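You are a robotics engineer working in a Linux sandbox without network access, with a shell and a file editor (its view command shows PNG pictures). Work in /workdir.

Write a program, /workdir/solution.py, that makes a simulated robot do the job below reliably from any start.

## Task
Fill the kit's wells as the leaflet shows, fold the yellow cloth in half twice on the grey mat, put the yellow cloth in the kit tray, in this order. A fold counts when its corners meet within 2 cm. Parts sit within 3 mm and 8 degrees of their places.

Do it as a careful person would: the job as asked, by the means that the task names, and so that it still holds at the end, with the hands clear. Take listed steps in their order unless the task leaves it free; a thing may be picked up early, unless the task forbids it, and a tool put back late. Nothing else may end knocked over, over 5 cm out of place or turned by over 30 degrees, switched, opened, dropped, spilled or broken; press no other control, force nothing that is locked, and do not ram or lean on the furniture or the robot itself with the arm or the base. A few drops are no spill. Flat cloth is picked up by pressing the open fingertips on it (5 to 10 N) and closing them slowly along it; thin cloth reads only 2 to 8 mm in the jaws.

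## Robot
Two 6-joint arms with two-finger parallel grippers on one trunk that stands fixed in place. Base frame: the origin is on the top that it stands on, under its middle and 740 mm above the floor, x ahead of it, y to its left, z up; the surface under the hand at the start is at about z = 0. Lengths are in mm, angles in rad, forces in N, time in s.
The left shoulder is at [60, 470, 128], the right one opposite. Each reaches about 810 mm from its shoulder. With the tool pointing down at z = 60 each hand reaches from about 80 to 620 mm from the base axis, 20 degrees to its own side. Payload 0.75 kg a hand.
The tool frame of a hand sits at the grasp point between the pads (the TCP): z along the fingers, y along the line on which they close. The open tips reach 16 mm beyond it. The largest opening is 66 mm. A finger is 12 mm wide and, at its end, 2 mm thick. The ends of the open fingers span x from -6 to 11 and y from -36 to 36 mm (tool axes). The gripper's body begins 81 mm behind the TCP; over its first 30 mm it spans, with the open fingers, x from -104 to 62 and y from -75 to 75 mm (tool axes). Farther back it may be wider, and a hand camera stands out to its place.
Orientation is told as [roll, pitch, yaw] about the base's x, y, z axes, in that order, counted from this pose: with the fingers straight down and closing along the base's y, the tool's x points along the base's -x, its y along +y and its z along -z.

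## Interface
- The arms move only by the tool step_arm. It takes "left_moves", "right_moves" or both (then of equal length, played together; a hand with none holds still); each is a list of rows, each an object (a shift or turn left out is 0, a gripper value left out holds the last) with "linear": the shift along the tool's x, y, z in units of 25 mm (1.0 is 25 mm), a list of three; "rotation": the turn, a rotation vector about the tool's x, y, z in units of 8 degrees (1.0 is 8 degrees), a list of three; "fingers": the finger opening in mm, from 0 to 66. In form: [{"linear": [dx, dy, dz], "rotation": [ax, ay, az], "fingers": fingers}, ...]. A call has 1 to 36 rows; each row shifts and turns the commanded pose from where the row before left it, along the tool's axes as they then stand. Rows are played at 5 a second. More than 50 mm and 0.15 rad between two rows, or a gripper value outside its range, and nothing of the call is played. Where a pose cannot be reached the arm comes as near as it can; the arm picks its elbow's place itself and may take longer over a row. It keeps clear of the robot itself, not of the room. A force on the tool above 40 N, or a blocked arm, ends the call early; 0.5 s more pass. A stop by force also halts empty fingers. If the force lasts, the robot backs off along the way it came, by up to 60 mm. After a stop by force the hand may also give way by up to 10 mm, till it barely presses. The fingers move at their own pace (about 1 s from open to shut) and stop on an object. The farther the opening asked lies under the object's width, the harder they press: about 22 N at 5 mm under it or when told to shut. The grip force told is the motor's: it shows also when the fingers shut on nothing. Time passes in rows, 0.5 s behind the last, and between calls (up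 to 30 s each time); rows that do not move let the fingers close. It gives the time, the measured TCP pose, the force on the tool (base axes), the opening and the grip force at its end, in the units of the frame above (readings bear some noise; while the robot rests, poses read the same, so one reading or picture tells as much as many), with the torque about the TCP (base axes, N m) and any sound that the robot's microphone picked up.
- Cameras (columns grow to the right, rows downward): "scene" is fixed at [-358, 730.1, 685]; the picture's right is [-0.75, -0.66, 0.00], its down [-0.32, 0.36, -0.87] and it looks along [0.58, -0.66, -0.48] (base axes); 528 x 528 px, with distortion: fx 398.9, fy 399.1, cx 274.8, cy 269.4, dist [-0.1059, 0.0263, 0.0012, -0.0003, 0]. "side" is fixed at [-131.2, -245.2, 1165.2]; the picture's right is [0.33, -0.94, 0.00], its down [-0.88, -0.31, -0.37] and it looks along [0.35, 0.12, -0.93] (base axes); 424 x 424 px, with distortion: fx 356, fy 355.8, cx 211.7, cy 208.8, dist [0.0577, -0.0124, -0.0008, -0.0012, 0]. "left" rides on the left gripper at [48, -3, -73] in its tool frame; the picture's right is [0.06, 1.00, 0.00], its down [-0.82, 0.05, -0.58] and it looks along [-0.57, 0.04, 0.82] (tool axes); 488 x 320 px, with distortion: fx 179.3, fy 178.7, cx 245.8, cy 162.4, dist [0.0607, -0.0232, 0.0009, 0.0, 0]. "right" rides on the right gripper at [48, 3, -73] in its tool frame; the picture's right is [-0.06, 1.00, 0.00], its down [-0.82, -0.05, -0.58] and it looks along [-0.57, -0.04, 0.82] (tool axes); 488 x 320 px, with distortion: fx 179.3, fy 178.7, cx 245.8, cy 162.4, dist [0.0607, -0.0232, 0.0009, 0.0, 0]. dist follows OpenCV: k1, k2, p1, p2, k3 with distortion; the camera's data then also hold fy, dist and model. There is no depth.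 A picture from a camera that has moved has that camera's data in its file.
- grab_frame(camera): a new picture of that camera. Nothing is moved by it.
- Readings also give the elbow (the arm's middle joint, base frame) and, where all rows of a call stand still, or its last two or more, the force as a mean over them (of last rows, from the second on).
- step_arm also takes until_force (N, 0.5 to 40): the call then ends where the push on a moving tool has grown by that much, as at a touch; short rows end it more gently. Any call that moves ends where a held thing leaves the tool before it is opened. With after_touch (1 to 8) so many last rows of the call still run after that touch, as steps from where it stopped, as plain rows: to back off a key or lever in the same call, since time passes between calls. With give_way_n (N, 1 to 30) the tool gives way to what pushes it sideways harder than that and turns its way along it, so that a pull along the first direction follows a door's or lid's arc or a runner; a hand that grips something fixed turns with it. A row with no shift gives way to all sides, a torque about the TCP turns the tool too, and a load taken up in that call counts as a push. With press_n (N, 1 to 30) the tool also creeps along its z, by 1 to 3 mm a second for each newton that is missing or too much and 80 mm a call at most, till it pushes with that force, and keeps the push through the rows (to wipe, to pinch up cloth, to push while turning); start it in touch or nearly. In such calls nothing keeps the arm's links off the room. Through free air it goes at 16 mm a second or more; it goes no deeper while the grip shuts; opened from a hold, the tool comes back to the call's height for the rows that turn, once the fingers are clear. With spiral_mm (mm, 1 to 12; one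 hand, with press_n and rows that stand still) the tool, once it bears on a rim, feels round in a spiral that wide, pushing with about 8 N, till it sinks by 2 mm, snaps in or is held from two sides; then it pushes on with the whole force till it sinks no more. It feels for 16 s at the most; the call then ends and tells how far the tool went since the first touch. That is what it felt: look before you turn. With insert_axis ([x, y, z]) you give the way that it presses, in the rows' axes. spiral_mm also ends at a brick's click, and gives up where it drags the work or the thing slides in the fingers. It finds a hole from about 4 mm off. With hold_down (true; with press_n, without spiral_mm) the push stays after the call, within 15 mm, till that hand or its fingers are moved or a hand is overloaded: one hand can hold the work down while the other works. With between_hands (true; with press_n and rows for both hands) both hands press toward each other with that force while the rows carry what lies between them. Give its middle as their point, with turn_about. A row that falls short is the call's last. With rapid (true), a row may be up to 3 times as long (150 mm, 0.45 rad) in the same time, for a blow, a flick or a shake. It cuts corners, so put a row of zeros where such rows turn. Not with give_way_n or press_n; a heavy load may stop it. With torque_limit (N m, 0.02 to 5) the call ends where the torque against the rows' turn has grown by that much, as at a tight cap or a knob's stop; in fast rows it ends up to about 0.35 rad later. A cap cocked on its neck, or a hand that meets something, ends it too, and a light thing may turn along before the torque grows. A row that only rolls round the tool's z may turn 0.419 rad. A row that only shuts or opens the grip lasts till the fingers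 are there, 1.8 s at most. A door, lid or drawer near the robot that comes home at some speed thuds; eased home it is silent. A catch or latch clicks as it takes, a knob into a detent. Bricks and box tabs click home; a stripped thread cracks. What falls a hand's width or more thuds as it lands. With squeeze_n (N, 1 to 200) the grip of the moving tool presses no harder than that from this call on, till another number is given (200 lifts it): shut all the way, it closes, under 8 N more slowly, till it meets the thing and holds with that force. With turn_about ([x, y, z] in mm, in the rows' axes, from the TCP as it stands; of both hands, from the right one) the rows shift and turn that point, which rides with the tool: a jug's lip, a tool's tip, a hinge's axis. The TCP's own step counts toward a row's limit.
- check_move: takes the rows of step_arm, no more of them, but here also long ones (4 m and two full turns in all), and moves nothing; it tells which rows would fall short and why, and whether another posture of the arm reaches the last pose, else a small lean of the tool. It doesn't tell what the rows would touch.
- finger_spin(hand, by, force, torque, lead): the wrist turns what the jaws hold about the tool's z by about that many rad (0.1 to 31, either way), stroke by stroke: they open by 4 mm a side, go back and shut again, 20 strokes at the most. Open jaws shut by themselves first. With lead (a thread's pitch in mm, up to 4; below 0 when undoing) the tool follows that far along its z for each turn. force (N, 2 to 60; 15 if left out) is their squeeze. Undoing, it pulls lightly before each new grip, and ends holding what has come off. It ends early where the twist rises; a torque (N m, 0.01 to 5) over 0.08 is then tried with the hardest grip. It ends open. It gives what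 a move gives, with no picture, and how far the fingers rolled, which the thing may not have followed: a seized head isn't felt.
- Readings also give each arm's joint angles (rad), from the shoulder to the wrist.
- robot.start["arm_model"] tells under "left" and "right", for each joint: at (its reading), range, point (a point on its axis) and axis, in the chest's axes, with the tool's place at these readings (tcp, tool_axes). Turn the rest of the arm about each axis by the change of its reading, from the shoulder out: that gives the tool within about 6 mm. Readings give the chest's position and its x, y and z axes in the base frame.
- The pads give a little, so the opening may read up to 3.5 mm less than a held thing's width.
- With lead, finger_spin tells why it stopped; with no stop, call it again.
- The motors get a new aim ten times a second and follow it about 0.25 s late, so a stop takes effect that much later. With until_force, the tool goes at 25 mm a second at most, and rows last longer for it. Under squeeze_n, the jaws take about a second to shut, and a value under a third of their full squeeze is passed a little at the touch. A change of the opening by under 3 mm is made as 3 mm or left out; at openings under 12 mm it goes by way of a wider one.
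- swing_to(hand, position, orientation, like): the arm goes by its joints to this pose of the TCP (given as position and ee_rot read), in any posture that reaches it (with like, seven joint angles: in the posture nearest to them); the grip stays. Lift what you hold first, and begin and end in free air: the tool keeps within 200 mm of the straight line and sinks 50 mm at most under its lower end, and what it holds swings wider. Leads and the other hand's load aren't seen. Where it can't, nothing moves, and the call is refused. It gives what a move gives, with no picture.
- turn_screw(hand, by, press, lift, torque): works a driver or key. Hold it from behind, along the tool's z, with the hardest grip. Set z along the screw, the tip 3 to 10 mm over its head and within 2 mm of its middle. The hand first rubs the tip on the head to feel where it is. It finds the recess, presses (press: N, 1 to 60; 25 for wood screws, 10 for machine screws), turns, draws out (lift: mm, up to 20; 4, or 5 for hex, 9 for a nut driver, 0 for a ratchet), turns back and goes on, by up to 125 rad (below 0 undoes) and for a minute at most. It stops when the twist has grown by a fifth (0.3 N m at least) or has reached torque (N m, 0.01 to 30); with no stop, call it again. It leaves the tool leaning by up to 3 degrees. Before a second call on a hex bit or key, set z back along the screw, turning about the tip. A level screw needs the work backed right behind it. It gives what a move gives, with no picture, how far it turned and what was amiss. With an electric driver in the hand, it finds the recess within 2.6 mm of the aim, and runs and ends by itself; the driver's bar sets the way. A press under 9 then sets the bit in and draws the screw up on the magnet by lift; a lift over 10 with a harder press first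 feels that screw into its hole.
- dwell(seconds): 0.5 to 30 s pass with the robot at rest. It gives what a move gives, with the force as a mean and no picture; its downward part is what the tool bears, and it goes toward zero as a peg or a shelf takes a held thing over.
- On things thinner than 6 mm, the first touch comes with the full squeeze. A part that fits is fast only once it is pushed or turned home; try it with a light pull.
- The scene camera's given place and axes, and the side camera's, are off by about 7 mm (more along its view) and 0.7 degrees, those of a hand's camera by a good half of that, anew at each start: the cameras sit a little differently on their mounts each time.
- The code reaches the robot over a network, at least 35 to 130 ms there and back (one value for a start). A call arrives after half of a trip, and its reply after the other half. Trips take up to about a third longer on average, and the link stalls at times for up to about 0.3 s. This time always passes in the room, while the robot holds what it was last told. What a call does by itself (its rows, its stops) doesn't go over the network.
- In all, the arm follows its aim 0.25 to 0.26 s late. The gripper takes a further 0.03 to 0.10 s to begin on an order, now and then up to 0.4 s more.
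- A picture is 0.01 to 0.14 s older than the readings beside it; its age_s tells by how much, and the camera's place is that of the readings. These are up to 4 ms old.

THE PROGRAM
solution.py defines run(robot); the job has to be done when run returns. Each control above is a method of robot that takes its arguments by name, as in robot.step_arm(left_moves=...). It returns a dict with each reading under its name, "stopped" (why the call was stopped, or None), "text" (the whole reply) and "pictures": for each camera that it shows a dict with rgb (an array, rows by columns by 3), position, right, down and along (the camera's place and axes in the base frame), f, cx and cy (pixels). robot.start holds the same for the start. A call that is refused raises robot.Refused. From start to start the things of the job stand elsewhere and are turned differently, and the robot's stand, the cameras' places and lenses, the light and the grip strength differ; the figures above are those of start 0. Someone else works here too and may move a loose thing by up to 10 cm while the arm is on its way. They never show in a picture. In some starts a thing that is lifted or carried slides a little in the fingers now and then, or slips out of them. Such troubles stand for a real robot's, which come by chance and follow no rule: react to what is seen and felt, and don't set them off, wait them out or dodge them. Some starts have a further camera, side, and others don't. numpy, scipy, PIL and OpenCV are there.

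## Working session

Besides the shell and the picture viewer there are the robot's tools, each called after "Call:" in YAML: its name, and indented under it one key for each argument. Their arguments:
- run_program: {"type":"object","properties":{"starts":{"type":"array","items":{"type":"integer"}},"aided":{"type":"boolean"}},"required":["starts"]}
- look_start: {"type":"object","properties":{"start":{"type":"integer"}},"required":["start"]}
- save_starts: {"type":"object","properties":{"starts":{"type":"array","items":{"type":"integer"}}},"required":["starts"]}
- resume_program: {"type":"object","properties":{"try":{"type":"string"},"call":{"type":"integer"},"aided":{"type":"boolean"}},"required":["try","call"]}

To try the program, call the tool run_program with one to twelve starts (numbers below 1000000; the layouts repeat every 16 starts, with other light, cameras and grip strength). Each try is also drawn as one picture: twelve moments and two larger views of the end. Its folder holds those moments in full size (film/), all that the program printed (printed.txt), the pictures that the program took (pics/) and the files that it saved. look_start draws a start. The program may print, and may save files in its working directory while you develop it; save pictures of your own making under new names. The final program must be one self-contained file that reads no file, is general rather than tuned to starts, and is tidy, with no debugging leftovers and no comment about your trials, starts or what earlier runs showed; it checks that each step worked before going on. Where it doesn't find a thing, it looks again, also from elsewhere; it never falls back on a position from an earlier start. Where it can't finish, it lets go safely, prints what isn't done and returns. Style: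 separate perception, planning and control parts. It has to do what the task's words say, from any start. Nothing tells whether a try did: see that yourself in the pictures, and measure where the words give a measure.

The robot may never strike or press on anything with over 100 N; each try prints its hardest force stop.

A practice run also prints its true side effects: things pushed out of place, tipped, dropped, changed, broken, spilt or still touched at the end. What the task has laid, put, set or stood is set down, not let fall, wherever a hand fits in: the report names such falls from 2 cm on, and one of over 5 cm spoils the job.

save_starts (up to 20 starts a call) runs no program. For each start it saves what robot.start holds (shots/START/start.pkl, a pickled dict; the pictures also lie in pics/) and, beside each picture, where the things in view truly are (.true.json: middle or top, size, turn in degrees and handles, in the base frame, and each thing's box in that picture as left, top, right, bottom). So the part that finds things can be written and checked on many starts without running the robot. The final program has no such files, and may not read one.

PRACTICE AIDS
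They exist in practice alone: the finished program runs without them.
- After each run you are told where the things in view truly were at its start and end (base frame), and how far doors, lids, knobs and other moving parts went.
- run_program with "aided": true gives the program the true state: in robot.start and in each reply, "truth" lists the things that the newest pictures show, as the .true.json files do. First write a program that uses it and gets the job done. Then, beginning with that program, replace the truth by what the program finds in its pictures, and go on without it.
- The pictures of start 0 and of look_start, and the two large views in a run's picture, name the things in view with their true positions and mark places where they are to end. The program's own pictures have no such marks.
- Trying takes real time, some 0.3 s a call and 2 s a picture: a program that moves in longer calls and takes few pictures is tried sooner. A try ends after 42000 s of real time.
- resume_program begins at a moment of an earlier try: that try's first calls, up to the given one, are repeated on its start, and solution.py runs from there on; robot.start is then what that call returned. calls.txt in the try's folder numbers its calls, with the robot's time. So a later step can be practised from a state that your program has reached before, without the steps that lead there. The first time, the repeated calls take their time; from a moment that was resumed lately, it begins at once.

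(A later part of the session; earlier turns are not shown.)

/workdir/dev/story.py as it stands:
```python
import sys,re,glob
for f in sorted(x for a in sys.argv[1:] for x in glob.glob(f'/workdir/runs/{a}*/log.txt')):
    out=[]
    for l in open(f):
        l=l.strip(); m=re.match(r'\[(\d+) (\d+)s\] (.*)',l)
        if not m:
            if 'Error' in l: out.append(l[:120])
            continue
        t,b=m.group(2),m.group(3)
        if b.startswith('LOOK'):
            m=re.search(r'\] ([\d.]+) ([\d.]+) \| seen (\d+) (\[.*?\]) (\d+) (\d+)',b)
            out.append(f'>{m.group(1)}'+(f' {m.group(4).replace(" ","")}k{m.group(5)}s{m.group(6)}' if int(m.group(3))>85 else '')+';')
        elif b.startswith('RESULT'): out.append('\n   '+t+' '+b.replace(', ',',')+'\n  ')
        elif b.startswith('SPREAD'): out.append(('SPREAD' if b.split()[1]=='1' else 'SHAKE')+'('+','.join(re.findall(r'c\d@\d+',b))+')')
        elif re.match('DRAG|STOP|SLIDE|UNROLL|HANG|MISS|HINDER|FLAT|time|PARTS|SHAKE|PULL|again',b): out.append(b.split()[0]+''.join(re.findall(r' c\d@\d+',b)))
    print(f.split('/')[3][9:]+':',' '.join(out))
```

Call:
run_program:
  starts: [74,75,76,77,78,79,80,81,82,83,84]
  aided: true

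```text
start 74: the program ran to its end; ended at 426 s after 278 calls; force stops 0; side effects: none; picture: runs/033_start74/film.png
truly, at the start (base frame, mm): swab tube middle [300.0, -216.0, 42.0], turned 75.0 degrees; air blower middle [318.0, -405.0, 49.0], turned -74.0 degrees; dust brush middle [353.0, -128.0, 35.0], turned -60.0 degrees; spray bottle middle [329.0, -300.0, 51.0], turned -113.0 degrees; putty jar middle [378.0, -214.0, 23.0], turned -69.0 degrees; yellow cloth middle [139.0, 89.0, 23.0], its own corners [[79.0, 157.0, 14.0], [120.0, 85.0, 1.0], [68.0, 62.0, 7.0], [245.0, 115.0, 1.0]], 23% lying open; grey mat top [272.0, -70.0, 0.0], turned -90.0 degrees; kit tray top [93.0, -220.0, 4.0], turned -90.0 degrees; kit tray middle [125.0, -220.0, 15.0], turned -90.0 degrees; scrap tray middle [237.0, 685.0, 12.0], turned -90.0 degrees; leaflet middle [436.0, 860.0, 133.0], turned -90.0 degrees
truly, at the end (base frame, mm): swab tube middle [225.0, -278.0, 46.0], turned 75.0 degrees; air blower middle [225.0, -229.0, 53.0], turned -28.0 degrees; dust brush middle [225.0, -319.0, 39.0], turned -76.0 degrees; spray bottle middle [226.0, -121.0, 55.0], turned -83.0 degrees; putty jar middle [226.0, -174.0, 27.0], turned -54.0 degrees; yellow cloth middle [96.0, -221.0, 8.0], its own corners [[29.0, -169.0, 12.0], [45.0, -150.0, 5.0], [14.0, -147.0, 5.0], [14.0, -146.0, 8.0]], 29% lying open; grey mat top [272.0, -70.0, 0.0], turned -90.0 degrees; kit tray top [93.0, -220.0, 4.0], turned -90.0 degrees; kit tray middle [125.0, -220.0, 15.0], turned -90.0 degrees; scrap tray middle [237.0, 685.0, 12.0], turned -90.0 degrees; new charging board middle [107.0, 700.0, 15.0], turned -90.0 degrees; parts board middle [107.0, 700.0, 7.0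], turned -90.0 degrees

start 75: the program ran to its end; ended at 336 s after 240 calls; force stops 0; side effects: none; picture: runs/033_start75/film.png
truly, at the start (base frame, mm): swab tube middle [303.0, -67.0, 42.0], turned -129.0 degrees; air blower middle [231.0, -413.0, 49.0], turned 85.0 degrees; dust brush middle [389.0, -97.0, 35.0], turned -158.0 degrees; spray bottle middle [405.0, -331.0, 51.0], turned 56.0 degrees; putty jar middle [335.0, -170.0, 23.0], turned 34.0 degrees; yellow cloth middle [151.0, 38.0, 21.0], its own corners [[81.0, 98.0, 5.0], [137.0, 35.0, 1.0], [122.0, 3.0, 45.0], [184.0, 134.0, 1.0]], 23% lying open; grey mat top [272.0, -70.0, 0.0], turned -90.0 degrees; kit tray top [93.0, -220.0, 4.0], turned -90.0 degrees; scrap tray middle [237.0, 685.0, 12.0], turned -90.0 degrees; leaflet middle [436.0, 860.0, 133.0], turned -90.0 degrees; new charging board middle [107.0, 700.0, 15.0], turned -90.0 degrees; kit tray middle [125.0, -220.0, 15.0], turned -90.0 degrees; parts board middle [107.0, 700.0, 7.0], turned -90.0 degrees
truly, at the end (base frame, mm): swab tube middle [226.0, -278.0, 46.0], turned -144.0 degrees; air blower middle [225.0, -230.0, 53.0], turned 115.0 degrees; dust brush middle [226.0, -320.0, 39.0], turned -162.0 degrees; spray bottle middle [225.0, -121.0, 55.0], turned 101.0 degrees; putty jar middle [225.0, -175.0, 27.0], turned 51.0 degrees; yellow cloth middle [214.0, 79.0, 4.0], its own corners [[252.0, 163.0, 3.0], [188.0, 169.0, 1.0], [206.0, 188.0, 1.0], [218.0, 186.0, 2.0]], 29% lying open; grey mat top [272.0, -70.0, 0.0], turned -90.0 degrees; kit tray top [93.0, -220.0, 4.0], turned -90.0 degrees; kit tray middle [125.0, -220.0, 15.0], turned -90.0 degrees; leaflet middle [526.0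, -70.0, 133.0], turned -90.0 degrees

start 76: the program ran to its end; ended at 510 s after 323 calls; force stops 0; side effects: none; picture: runs/033_start76/film.png
truly, at the start (base frame, mm): swab tube middle [353.0, 23.0, 42.0], turned 160.0 degrees; air blower middle [311.0, -51.0, 49.0], turned -8.0 degrees; dust brush middle [332.0, -145.0, 35.0], turned 135.0 degrees; spray bottle middle [376.0, -217.0, 51.0], turned -71.0 degrees; putty jar middle [376.0, -401.0, 23.0], turned -127.0 degrees; yellow cloth middle [113.0, 116.0, 20.0], its own corners [[45.0, 178.0, 4.0], [105.0, 121.0, 1.0], [67.0, 81.0, 35.0], [168.0, 216.0, 1.0]], 27% lying open; grey mat top [272.0, -70.0, 0.0], turned -90.0 degrees; kit tray top [93.0, -220.0, 4.0], turned -90.0 degrees; leaflet middle [528.0, -71.0, 133.0], turned -91.0 degrees; kit tray middle [125.0, -220.0, 15.0], turned -90.0 degrees
truly, at the end (base frame, mm): swab tube middle [226.0, -278.0, 46.0], turned 144.0 degrees; air blower middle [225.0, -230.0, 53.0], turned -8.0 degrees; dust brush middle [226.0, -320.0, 39.0], turned 119.0 degrees; spray bottle middle [226.0, -121.0, 55.0], turned -41.0 degrees; putty jar middle [226.0, -175.0, 27.0], turned -82.0 degrees; yellow cloth middle [91.0, -225.0, 9.0], its own corners [[19.0, -153.0, 5.0], [24.0, -152.0, 8.0], [24.0, -151.0, 10.0], [18.0, -169.0, 11.0]], 27% lying open; grey mat top [272.0, -70.0, 0.0], turned -90.0 degrees; kit tray top [93.0, -220.0, 4.0], turned -90.0 degrees; kit tray middle [125.0, -220.0, 15.0], turned -90.0 degrees; scrap tray middle [237.0, 685.0, 12.0], turned -90.0 degrees; new charging board middle [107.0, 700.0, 15.0], turned -90.0 degrees; parts board middle [107.0, 700.0, 7.0], turned -90.0 degrees

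start 77: the program ran to its end; ended at 531 s after 340 calls; force stops 0; side effects: none; picture: runs/033_start77/film.png
truly, at the start (base frame, mm): swab tube middle [338.0, 3.0, 42.0], turned 64.0 degrees; air blower middle [360.0, -377.0, 49.0], turned -96.0 degrees; dust brush middle [259.0, -16.0, 35.0], turned 178.0 degrees; spray bottle middle [315.0, -234.0, 51.0], turned -35.0 degrees; putty jar middle [324.0, -312.0, 23.0], turned 71.0 degrees; yellow cloth middle [169.0, 60.0, 20.0], its own corners [[102.0, 128.0, 1.0], [162.0, 65.0, 1.0], [119.0, 28.0, 29.0], [228.0, 160.0, 1.0]], 26% lying open; grey mat top [272.0, -70.0, 0.0], turned -90.0 degrees; kit tray top [93.0, -220.0, 4.0], turned -90.0 degrees; kit tray middle [125.0, -220.0, 15.0], turned -90.0 degrees; scrap tray middle [237.0, 685.0, 12.0], turned -90.0 degrees; leaflet middle [507.0, -87.0, 133.0], turned -94.0 degrees; leaflet middle [436.0, 860.0, 133.0], turned -90.0 degrees
truly, at the end (base frame, mm): swab tube middle [224.0, -279.0, 46.0], turned 49.0 degrees; air blower middle [224.0, -231.0, 53.0], turned -81.0 degrees; dust brush middle [226.0, -320.0, 39.0], turned 147.0 degrees; spray bottle middle [224.0, -123.0, 55.0], turned -21.0 degrees; putty jar middle [226.0, -175.0, 27.0], turned 101.0 degrees; yellow cloth middle [89.0, -227.0, 8.0], its own corners [[19.0, -169.0, 12.0], [26.0, -150.0, 14.0], [29.0, -148.0, 13.0], [6.0, -173.0, 9.0]], 27% lying open; grey mat top [272.0, -70.0, 0.0], turned -90.0 degrees; kit tray top [92.0, -220.0, 4.0], turned -90.0 degrees; kit tray middle [124.0, -220.0, 15.0], turned -90.0 degrees; scrap tray middle [237.0, 685.0, 12.0], turned -90.0 degrees; new charging board middle [107.0, 700.0, 15.0], turned -90.0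 degrees; parts board middle [107.0, 700.0, 7.0], turned -90.0 degrees; leaflet middle [507.0, -87.0, 133.0], turned -94.0 degrees

start 78: the program ran to its end; ended at 378 s after 264 calls; force stops 0; side effects: none; picture: runs/033_start78/film.png
truly, at the start (base frame, mm): swab tube middle [343.0, -132.0, 42.0], turned 14.0 degrees; air blower middle [367.0, -382.0, 49.0], turned 29.0 degrees; dust brush middle [375.0, -299.0, 35.0], turned 90.0 degrees; spray bottle middle [348.0, -453.0, 51.0], turned 174.0 degrees; putty jar middle [326.0, -239.0, 23.0], turned -9.0 degrees; yellow cloth middle [129.0, 65.0, 21.0], its own corners [[45.0, 128.0, 8.0], [110.0, 61.0, 1.0], [87.0, 5.0, 12.0], [231.0, 154.0, 1.0]], 30% lying open; grey mat top [272.0, -70.0, 0.0], turned -90.0 degrees; kit tray top [93.0, -220.0, 4.0], turned -90.0 degrees; scrap tray middle [237.0, 685.0, 12.0], turned -90.0 degrees; kit tray middle [125.0, -220.0, 15.0], turned -90.0 degrees; leaflet middle [436.0, 860.0, 133.0], turned -90.0 degrees; new charging board middle [107.0, 700.0, 15.0], turned -90.0 degrees; parts board middle [107.0, 700.0, 7.0], turned -90.0 degrees
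truly, at the end (base frame, mm): swab tube middle [227.0, -277.0, 46.0], turned 15.0 degrees; air blower middle [226.0, -230.0, 53.0], turned 73.0 degrees; dust brush middle [225.0, -319.0, 39.0], turned 104.0 degrees; spray bottle middle [227.0, -122.0, 55.0], turned -127.0 degrees; putty jar middle [225.0, -176.0, 27.0], turned 7.0 degrees; yellow cloth middle [95.0, -221.0, 7.0], its own corners [[39.0, -154.0, 12.0], [41.0, -155.0, 5.0], [3.0, -156.0, 5.0], [15.0, -150.0, 9.0]], 29% lying open; grey mat top [272.0, -70.0, 0.0], turned -90.0 degrees; kit tray top [93.0, -220.0, 4.0], turned -90.0 degrees; kit tray middle [125.0, -220.0, 15.0], turned -90.0 degrees; scrap tray middle [237.0, 685.0, 12.0], turned -90.0 degrees; new charging board middle [107.0, 700.0, 15.0], turned -90.0 degrees; parts board middle [107.0, 700.0, 7.0], turned -90.0 degrees

start 79: the program ran to its end; ended at 375 s after 276 calls; force stops 0; side effects: none; picture: runs/033_start79/film.png
truly, at the start (base frame, mm): swab tube middle [346.0, -2.0, 42.0], turned 165.0 degrees; air blower middle [340.0, -234.0, 49.0], turned 127.0 degrees; dust brush middle [308.0, -105.0, 35.0], turned -108.0 degrees; spray bottle middle [312.0, -342.0, 51.0], turned -37.0 degrees; putty jar middle [285.0, -454.0, 23.0], turned 85.0 degrees; yellow cloth middle [165.0, 88.0, 22.0], its own corners [[72.0, 122.0, 11.0], [151.0, 91.0, 1.0], [164.0, 44.0, 38.0], [205.0, 194.0, 1.0]], 26% lying open; grey mat top [272.0, -70.0, 0.0], turned -90.0 degrees; kit tray top [93.0, -220.0, 4.0], turned -90.0 degrees; scrap tray middle [237.0, 685.0, 12.0], turned -90.0 degrees; kit tray middle [125.0, -220.0, 15.0], turned -90.0 degrees; leaflet middle [436.0, 860.0, 133.0], turned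 -90.0 degrees; new charging board middle [107.0, 700.0, 15.0], turned -90.0 degrees; leaflet middle [532.0, -119.0, 133.0], turned -90.0 degrees; parts board middle [107.0, 700.0, 7.0], turned -90.0 degrees
truly, at the end (base frame, mm): swab tube middle [226.0, -278.0, 46.0], turned 150.0 degrees; air blower middle [225.0, -230.0, 53.0], turned 141.0 degrees; dust brush middle [225.0, -319.0, 39.0], turned -124.0 degrees; spray bottle middle [226.0, -121.0, 55.0], turned 7.0 degrees; putty jar middle [225.0, -175.0, 27.0], turned 145.0 degrees; yellow cloth middle [91.0, -228.0, 8.0], its own corners [[26.0, -159.0, 13.0], [19.0, -160.0, 5.0], [24.0, -151.0, 9.0], [32.0, -150.0, 11.0]], 26% lying open; grey mat top [272.0, -70.0, 0.0], turned -90.0 degrees; kit tray top [93.0, -220.0, 4.0], turned -90.0 degrees; kit tray middle [125.0, -220.0, 15.0], turned -90.0 degrees; scrap tray middle [237.0, 685.0, 12.0], turned -90.0 degrees; new charging board middle [107.0, 700.0, 15.0], turned -90.0 degrees; parts board middle [107.0, 700.0, 7.0], turned -90.0 degrees

start 80: the program ran to its end; ended at 380 s after 262 calls; force stops 0; side effects: none; picture: runs/033_start80/film.png
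truly, at the start (base frame, mm): swab tube middle [387.0, -113.0, 42.0], turned -172.0 degrees; air blower middle [360.0, -43.0, 49.0], turned 151.0 degrees; dust brush middle [282.0, -16.0, 35.0], turned 162.0 degrees; spray bottle middle [383.0, -176.0, 51.0], turned 110.0 degrees; putty jar middle [234.0, -447.0, 23.0], turned 171.0 degrees; yellow cloth middle [123.0, 81.0, 19.0], its own corners [[64.0, 159.0, 2.0], [108.0, 85.0, 1.0], [104.0, -70.0, 18.0], [218.0, 158.0, 1.0]], 34% lying open; grey mat top [272.0, -70.0, 0.0], turned -90.0 degrees; kit tray top [93.0, -220.0, 4.0], turned -90.0 degrees; scrap tray middle [237.0, 685.0, 12.0], turned -90.0 degrees; kit tray middle [125.0, -220.0, 15.0], turned -90.0 degrees; leaflet middle [436.0, 860.0, 133.0], turned -90.0 degrees; parts board middle [107.0, 700.0, 7.0], turned -90.0 degrees; leaflet middle [526.0, -70.0, 133.0], turned -90.0 degrees
truly, at the end (base frame, mm): swab tube middle [226.0, -278.0, 46.0], turned -157.0 degrees; air blower middle [225.0, -228.0, 53.0], turned 152.0 degrees; dust brush middle [226.0, -320.0, 39.0], turned 133.0 degrees; spray bottle middle [227.0, -121.0, 55.0], turned 124.0 degrees; putty jar middle [226.0, -175.0, 27.0], turned -129.0 degrees; yellow cloth middle [95.0, -223.0, 8.0], its own corners [[39.0, -153.0, 13.0], [43.0, -156.0, 5.0], [9.0, -154.0, 5.0], [10.0, -153.0, 8.0]], 28% lying open; grey mat top [272.0, -70.0, 0.0], turned -90.0 degrees; kit tray top [93.0, -220.0, 4.0], turned -90.0 degrees; kit tray middle [125.0, -220.0, 15.0], turned -90.0 degrees; scrap tray middle [237.0, 685.0, 12.0], turned -90.0 degrees; parts board middle [107.0, 700.0, 7.0], turned -90.0 degrees

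start 81: the program ran to its end; ended at 481 s after 328 calls; force stops 0; side effects: none; picture: runs/033_start81/film.png
truly, at the start (base frame, mm): swab tube middle [222.0, -388.0, 42.0], turned 154.0 degrees; air blower middle [341.0, -320.0, 49.0], turned 7.0 degrees; dust brush middle [396.0, -107.0, 35.0], turned -61.0 degrees; spray bottle middle [252.0, -461.0, 51.0], turned 87.0 degrees; putty jar middle [422.0, -440.0, 23.0], turned -50.0 degrees; yellow cloth middle [159.0, 97.0, 20.0], its own corners [[88.0, 152.0, 15.0], [149.0, 95.0, 1.0], [111.0, 55.0, 19.0], [198.0, 194.0, 2.0]], 26% lying open; grey mat top [272.0, -70.0, 0.0], turned -90.0 degrees; kit tray top [93.0, -220.0, 4.0], turned -90.0 degrees; leaflet middle [526.0, -70.0, 133.0], turned -90.0 degrees; kit tray middle [125.0, -220.0, 15.0], turned -90.0 degrees
truly, at the end (base frame, mm): swab tube middle [226.0, -279.0, 46.0], turned 170.0 degrees; air blower middle [225.0, -230.0, 53.0], turned 37.0 degrees; dust brush middle [226.0, -321.0, 39.0], turned -47.0 degrees; spray bottle middle [227.0, -122.0, 55.0], turned 147.0 degrees; putty jar middle [225.0, -175.0, 27.0], turned 12.0 degrees; yellow cloth middle [253.0, 197.0, 1.0], its own corners [[131.0, 340.0, 1.0], [144.0, 44.0, 1.0], [396.0, 56.0, 1.0], [395.0, 351.0, 1.0]], 95% lying open; grey mat top [272.0, -70.0, 0.0], turned -90.0 degrees; kit tray top [93.0, -220.0, 4.0], turned -90.0 degrees; kit tray middle [125.0, -220.0, 15.0], turned -90.0 degrees; leaflet middle [526.0, -70.0, 133.0], turned -90.0 degrees

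start 82: the program ran to its end; ended at 478 s after 317 calls; force stops 0; side effects: none; picture: runs/033_start82/film.png
truly, at the start (base frame, mm): swab tube middle [318.0, -190.0, 42.0], turned 9.0 degrees; air blower middle [322.0, -406.0, 49.0], turned 173.0 degrees; dust brush middle [314.0, -60.0, 35.0], turned -148.0 degrees; spray bottle middle [508.0, -360.0, 51.0], turned 13.0 degrees; putty jar middle [343.0, -321.0, 23.0], turned -48.0 degrees; yellow cloth middle [225.0, 87.0, 22.0], its own corners [[141.0, 137.0, 5.0], [207.0, 84.0, 1.0], [187.0, 32.0, 9.0], [271.0, 189.0, 1.0]], 26% lying open; grey mat top [272.0, -70.0, 0.0], turned -90.0 degrees; kit tray top [93.0, -220.0, 4.0], turned -90.0 degrees; kit tray middle [125.0, -220.0, 15.0], turned -90.0 degrees; scrap tray middle [237.0, 685.0, 12.0], turned -90.0 degrees; leaflet middle [436.0, 860.0, 133.0], turned -90.0 degrees
truly, at the end (base frame, mm): swab tube middle [226.0, -278.0, 46.0], turned 8.0 degrees; air blower middle [226.0, -228.0, 53.0], turned -143.0 degrees; dust brush middle [226.0, -318.0, 39.0], turned -177.0 degrees; spray bottle middle [226.0, -122.0, 55.0], turned 57.0 degrees; putty jar middle [226.0, -175.0, 27.0], turned -18.0 degrees; yellow cloth middle [245.0, 89.0, 7.0], its own corners [[196.0, 212.0, 4.0], [193.0, 214.0, 1.0], [324.0, 107.0, 1.0], [366.0, 114.0, 1.0]], 37% lying open; grey mat top [272.0, -70.0, 0.0], turned -90.0 degrees; kit tray top [93.0, -220.0, 4.0], turned -90.0 degrees; kit tray middle [125.0, -220.0, 15.0], turned -90.0 degrees; leaflet middle [494.0, 34.0, 133.0], turned -93.0 degrees

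start 83: the program ran to its end; ended at 424 s after 291 calls; force stops 0; side effects: none; picture: runs/033_start83/film.png
truly, at the start (base frame, mm): swab tube middle [306.0, 11.0, 42.0], turned -102.0 degrees; air blower middle [336.0, -263.0, 49.0], turned 91.0 degrees; dust brush middle [398.0, -360.0, 35.0], turned -177.0 degrees; spray bottle middle [311.0, -344.0, 51.0], turned -143.0 degrees; putty jar middle [416.0, -433.0, 23.0], turned -75.0 degrees; yellow cloth middle [233.0, 100.0, 22.0], its own corners [[152.0, 150.0, 5.0], [220.0, 94.0, 1.0], [197.0, 60.0, 22.0], [280.0, 206.0, 1.0]], 24% lying open; grey mat top [272.0, -70.0, 0.0], turned -90.0 degrees; kit tray top [93.0, -220.0, 4.0], turned -90.0 degrees; kit tray middle [125.0, -220.0, 15.0], turned -90.0 degrees; scrap tray middle [237.0, 685.0, 12.0], turned -90.0 degrees; leaflet middle [527.0, -95.0, 133.0], turned -91.0 degrees; leaflet middle [436.0, 860.0, 133.0], turned -90.0 degrees
truly, at the end (base frame, mm): swab tube middle [225.0, -278.0, 46.0], turned -117.0 degrees; air blower middle [226.0, -230.0, 53.0], turned 105.0 degrees; dust brush middle [226.0, -318.0, 39.0], turned -162.0 degrees; spray bottle middle [226.0, -122.0, 55.0], turned -98.0 degrees; putty jar middle [225.0, -175.0, 27.0], turned -15.0 degrees; yellow cloth middle [101.0, -223.0, 10.0], its own corners [[47.0, -147.0, 9.0], [27.0, -172.0, 5.0], [25.0, -153.0, 5.0], [28.0, -149.0, 11.0]], 27% lying open; grey mat top [272.0, -70.0, 0.0], turned -90.0 degrees; kit tray top [93.0, -220.0, 4.0], turned -90.0 degrees; kit tray middle [125.0, -220.0, 15.0], turned -90.0 degrees; scrap tray middle [237.0, 685.0, 12.0], turned -90.0 degrees; parts board middle [107.0, 700.0, 7.0], turned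 -90.0 degrees

start 84: the program ran to its end; ended at 346 s after 241 calls; force stops 0; side effects: none; picture: runs/033_start84/film.png
truly, at the start (base frame, mm): swab tube middle [264.0, -8.0, 42.0], turned 162.0 degrees; air blower middle [323.0, -110.0, 49.0], turned -92.0 degrees; dust brush middle [325.0, -4.0, 35.0], turned -9.0 degrees; spray bottle middle [334.0, -185.0, 51.0], turned 121.0 degrees; putty jar middle [325.0, -302.0, 23.0], turned 23.0 degrees; yellow cloth middle [151.0, 102.0, 20.0], its own corners [[68.0, 150.0, 6.0], [132.0, 86.0, 1.0], [170.0, -30.0, 27.0], [228.0, 200.0, 1.0]], 31% lying open; grey mat top [272.0, -70.0, 0.0], turned -90.0 degrees; kit tray top [93.0, -220.0, 4.0], turned -90.0 degrees; leaflet middle [500.0, -136.0, 133.0], turned -92.0 degrees; kit tray middle [125.0, -220.0, 15.0], turned -90.0 degrees
truly, at the end (base frame, mm): swab tube middle [225.0, -278.0, 46.0], turned 148.0 degrees; air blower middle [225.0, -230.0, 53.0], turned -92.0 degrees; dust brush middle [225.0, -319.0, 39.0], turned -39.0 degrees; spray bottle middle [227.0, -121.0, 55.0], turned 135.0 degrees; putty jar middle [225.0, -174.0, 27.0], turned 54.0 degrees; yellow cloth middle [92.0, -222.0, 8.0], its own corners [[17.0, -162.0, 10.0], [22.0, -149.0, 5.0], [29.0, -143.0, 6.0], [32.0, -141.0, 10.0]], 27% lying open; grey mat top [272.0, -70.0, 0.0], turned -90.0 degrees; kit tray top [93.0, -220.0, 4.0], turned -90.0 degrees; kit tray middle [125.0, -220.0, 15.0], turned -90.0 degrees; scrap tray middle [237.0, 685.0, 12.0], turned -90.0 degrees; parts board middle [107.0, 700.0, 7.0], turned -90.0 degrees; leaflet middle [500.0, -136.0, 133.0], turned -92.0 degrees
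```

```bash
cd /workdir; python3 dev/story.py 033
```

```text
74: >0.23; PULL c3@4 >0.56; PULL c1@0 >0.79; SPREAD(c2@70,c3@3) >0.88; UNROLL >0.9; FLAT >0.56; 
   333 RESULT1 pairs [27,31,294,297,299,299] C [[-120,143,6],[-109,-150,11],[-138,-155,1],[-146,144,2]] sides [160.6,295.3,160.3,296.9] 0.5 4.6 quad [[-142,-155],[19,-150],[11,146],[-149,142]]
   STOP >0.29; 
   393 RESULT2 pairs [4,11,30,32,33,33] C [[-134,-40,11],[-129,-42,1],[-135,-71,1],[-137,-73,4]] sides [147.3,160.9,151.4,162.9] 2.1 1.9 quad [[-135,-72],[12,-81],[22,79],[-129,91]]
   >0.29; 
   426 RESULT3 pairs [3,26,28,28,31,31] C [[-120,-52,12],[-137,-35,5],[-143,-65,5],[-144,-65,8]] sides [151.4,163.4,148.2,159.0] 1.8 3.0 quad [[-148,-65],[3,-84],[20,79],[-128,93]]
  
75: again >0.23; PULL c3@3 >0.68; PULL c1@2 >0.95 [303,300,264,278]k15s15; PULL c0@4 >1.0 [292,290,292,294]k1s4; FLAT >0.54; 
   280 RESULT1 pairs [15,32,284,297,298,311] C [[-119,152,1],[-130,-145,9],[-130,-159,4],[-148,139,1]] sides [142.5,291.1,158.0,310.5] 6.0 12.5 quad [[-130,-157],[12,-145],[8,146],[-150,153]]
   >0.29; 
   336 RESULT2 pairs [12,26,34,41,52,64] C [[-126,-4,3],[-92,-58,1],[-118,-55,1],[-124,-45,2]] sides [166.7,156.5,142.1,170.8] 7.1 10.7 quad [[-136,-51],[29,-73],[45,83],[-93,114]]
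  
76: >0.27; PULL c3@4 >0.63; PULL c1@2 >0.87; PULL c2@93 >0.88; SHAKE(c3@4,c0@3) >0.81; SPREAD(c1@1,c2@4) >0.9 [261,293,262,295]k1s27; UNROLL >1.0 [293,293,294,291]k1s5; FLAT >0.52; 
   420 RESULT1 pairs [8,8,293,298,299,305] C [[-119,-152,5],[-123,-147,1],[-128,152,1],[-133,146,3]] sides [146.0,292.4,145.9,304.5] 2.4 5.3 quad [[-124,-153],[21,-142],[12,150],[-134,152]]
   >0.28; 
   474 RESULT2 pairs [5,7,12,15,16,18] C [[-124,-73,1],[-133,-65,3],[-137,-67,5],[-122,-75,7]] sides [158.8,148.8,153.1,146.2] 2.7 8.0 quad [[-137,-73],[22,-73],[20,76],[-133,73]]
   >0.27; 
   510 RESULT3 pairs [2,6,7,17,18,19] C [[-136,-61,5],[-137,-56,8],[-138,-56,10],[-121,-64,11]] sides [146.7,145.6,143.6,147.2] 1.3 4.2 quad [[-141,-62],[6,-76],[19,69],[-124,84]]
  
77: >0.26; PULL c3@4 >0.58; PULL c1@4 >0.75; SPREAD(c2@82,c3@3) >0.73; SHAKE(c0@3,c1@21) >0.85; SPREAD(c2@4,c3@2) >0.9 [265,289,266,297]k1s6; UNROLL >0.99 [293,287,296,295]k1s7; FLAT >0.53; 
   441 RESULT1 pairs [13,34,282,294,296,308] C [[-115,156,2],[-123,-140,4],[-121,-152,4],[-145,141,1]] sides [143.7,293.0,155.3,310.7] 6.7 13.1 quad [[-127,-153],[16,-145],[10,148],[-145,157]]
   >0.28; 
   496 RESULT2 pairs [5,12,16,20,25,35] C [[-119,-62,6],[-121,-58,6],[-131,-51,4],[-110,-80,3]] sides [155.4,147.0,146.2,170.3] 7.7 15.0 quad [[-132,-78],[23,-72],[29,75],[-116,91]]
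   >0.27; 
   531 RESULT3 pairs [4,14,20,23,31,34] C [[-120,-62,12],[-139,-53,14],[-140,-50,13],[-118,-75,9]] sides [155.3,144.0,137.5,164.5] 7.6 16.8 quad [[-149,-73],[6,-79],[14,65],[-121,89]]
  
78: >0.3; PULL c3@4 >0.82; PULL c1@2 >0.95 [301,294,261,294]k10s15; PULL c3@3 >0.99 [288,294,298,291]k1s6; FLAT >0.53; 
   284 RESULT1 pairs [10,30,290,295,296,302] C [[-115,152,3],[-116,-143,12],[-145,-137,7],[-123,158,2]] sides [160.0,291.5,142.6,302.2] 2.7 9.9 quad [[-146,-145],[14,-146],[13,145],[-129,157]]
   >0.3; 
   343 RESULT2 pairs [15,19,31,31,44,48] C [[-123,-37,7],[-110,-39,1],[-109,-83,1],[-121,-68,3]] sides [149.4,161.8,152.5,179.1] 3.5 12.6 quad [[-122,-81],[27,-79],[37,82],[-115,98]]
   >0.29; 
   378 RESULT3 pairs [7,14,25,27,37,38] C [[-134,-41,12],[-133,-39,5],[-135,-77,5],[-140,-64,9]] sides [152.7,162.5,146.3,169.2] 2.6 6.8 quad [[-143,-76],[9,-82],[17,80],[-128,93]]
  
79: >0.26; PULL c3@4 >0.71; PULL c1@48 >0.92 [288,295,293,258]k6s10; PULL c3@4 >0.98 [290,297,295,286]k2s5; PULL c1@4 >1.0 [295,288,290,295]k3s4; FLAT >0.51; 
   288 RESULT1 pairs [4,10,294,295,297,298] C [[-137,142,3],[-122,-152,12],[-128,-153,5],[-134,145,2]] sides [146.1,289.8,147.8,297.6] 2.2 3.9 quad [[-131,-154],[15,-146],[11,144],[-136,143]]
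   >0.27; 
   343 RESULT2 pairs [4,8,8,33,35,36] C [[-124,-71,7],[-92,-63,1],[-125,-76,1],[-127,-70,5]] sides [151.4,143.4,151.9,158.4] 3.7 5.0 quad [[-126,-80],[25,-67],[23,76],[-129,79]]
   >0.26; 
   375 RESULT3 pairs [8,9,11,11,11,17] C [[-130,-54,13],[-129,-61,5],[-138,-55,9],[-138,-47,11]] sides [146.7,141.4,142.9,160.3] 5.6 7.2 quad [[-142,-61],[4,-75],[28,65],[-111,97]]
  
80: >0.34; PULL c3@2 >0.76; PULL c1@1 >0.93 [304,295,248,292]k13s15; PULL c3@2 >1.0 [292,295,294,290]k2s2; FLAT >0.56; 
   288 RESULT1 pairs [27,35,293,296,297,298] C [[-121,145,4],[-116,-148,14],[-149,-152,1],[-148,146,2]] sides [160.3,295.4,161.2,297.3] 0.4 2.4 quad [[-148,-152],[12,-150],[12,146],[-150,146]]
   >0.29; 
   348 RESULT2 pairs [5,15,37,37,38,39] C [[-128,-24,10],[-116,-24,1],[-127,-61,1],[-131,-60,3]] sides [149.7,156.8,152.2,164.5] 2.7 3.9 quad [[-132,-61],[16,-81],[40,74],[-110,102]]
   >0.28; 
   380 RESULT3 pairs [3,9,29,31,33,34] C [[-135,-41,13],[-131,-37,5],[-137,-71,5],[-137,-70,8]] sides [146.8,161.1,147.4,163.1] 1.9 2.3 quad [[-139,-73],[7,-83],[16,77],[-131,90]]
  
81: >0.26; PULL c3@4 >0.57; PULL c1@2 >0.81; SPREAD(c2@74,c3@4) >0.8; SHAKE(c0@3,c1@1) >0.85; SPREAD(c2@3,c3@2) >0.84; UNROLL >0.91 [266,293,280,290]k2s12; PULL c3@2 >0.95 [271,296,283,295]k1s4; PULL c1@12 >0.92 [273,296,261,296]k3s3; SPREAD(c2@2,c3@3) >0.85; UNROLL >0.92 [270,294,277,291]k2s12; PULL c3@2 >0.95 [272,296,283,295]k1s5; time
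82: >0.26; PULL c3@3 >0.59; PULL c1@1 >0.85; SPREAD(c2@83,c3@3) >0.82; SHAKE(c0@4,c1@1) >0.77; SPREAD(c2@3,c3@3) >0.81; UNROLL >0.9; FLAT >0.57; 
   421 RESULT1 pairs [27,96,291,293,296,307] C [[-126,127,1],[-116,-165,3],[-20,-161,4],[-99,125,3]] sides [175.7,298.0,156.5,284.9] 4.1 11.6 quad [[-132,-157],[44,-154],[17,143],[-139,128]]
   >0.37; 
   478 RESULT2 pairs [5,43,166,169,196,200] C [[-131,-75,4],[-131,-79,1],[-125,90,1],[-156,119,1]] sides [142.8,169.9,172.7,240.5] 28.4 22.6 quad [[-124,-77],[18,-85],[23,85],[-131,163]]
  
83: >0.24; PULL c3@3 >0.68; PULL c1@50 >0.85; SPREAD(c2@2,c3@3) >0.89 [266,293,262,294]k0s5; UNROLL >0.99 [298,292,291,290]k0s5; FLAT >0.53; 
   335 RESULT1 pairs [21,32,286,295,297,307] C [[-121,140,3],[-94,-154,10],[-109,-167,4],[-150,127,5]] sides [139.5,296.4,161.8,309.9] 4.0 10.8 quad [[-111,-171],[27,-150],[10,146],[-151,136]]
   >0.28; 
   392 RESULT2 pairs [12,27,31,35,39,52] C [[-139,-22,4],[-99,-55,1],[-126,-58,1],[-134,-52,8]] sides [169.7,137.4,152.3,171.7] 6.5 10.6 quad [[-144,-58],[25,-73],[36,64],[-109,110]]
   >0.27; 
   424 RESULT3 pairs [8,19,19,23,24,32] C [[-140,-32,9],[-117,-55,5],[-136,-55,5],[-140,-51,11]] sides [155.3,143.9,146.7,158.7] 5.5 6.9 quad [[-143,-55],[11,-70],[16,74],[-127,103]]
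  
84: >0.31; PULL c3@2 >0.8; PULL c1@2 >0.99 [291,288,292,294]k3s3; FLAT >0.51; 
   253 RESULT1 pairs [5,15,294,294,294,294] C [[-135,144,3],[-121,-149,16],[-112,-148,4],[-131,145,2]] sides [146.6,289.6,149.0,298.3] 1.7 3.4 quad [[-125,-152],[21,-143],[13,147],[-136,146]]
   >0.27; 
   314 RESULT2 pairs [2,5,7,12,15,16] C [[-119,-71,8],[-106,-78,1],[-115,-69,2],[-118,-71,6]] sides [151.3,146.1,151.6,152.9] 1.5 5.2 quad [[-119,-76],[33,-75],[35,71],[-117,77]]
   >0.27; 
   346 RESULT3 pairs [5,9,14,15,23,26] C [[-127,-64,10],[-140,-58,5],[-145,-50,6],[-147,-47,10]] sides [157.8,148.0,145.3,151.0] 5.5 9.3 quad [[-151,-61],[6,-77],[23,70],[-122,87]]
  
```

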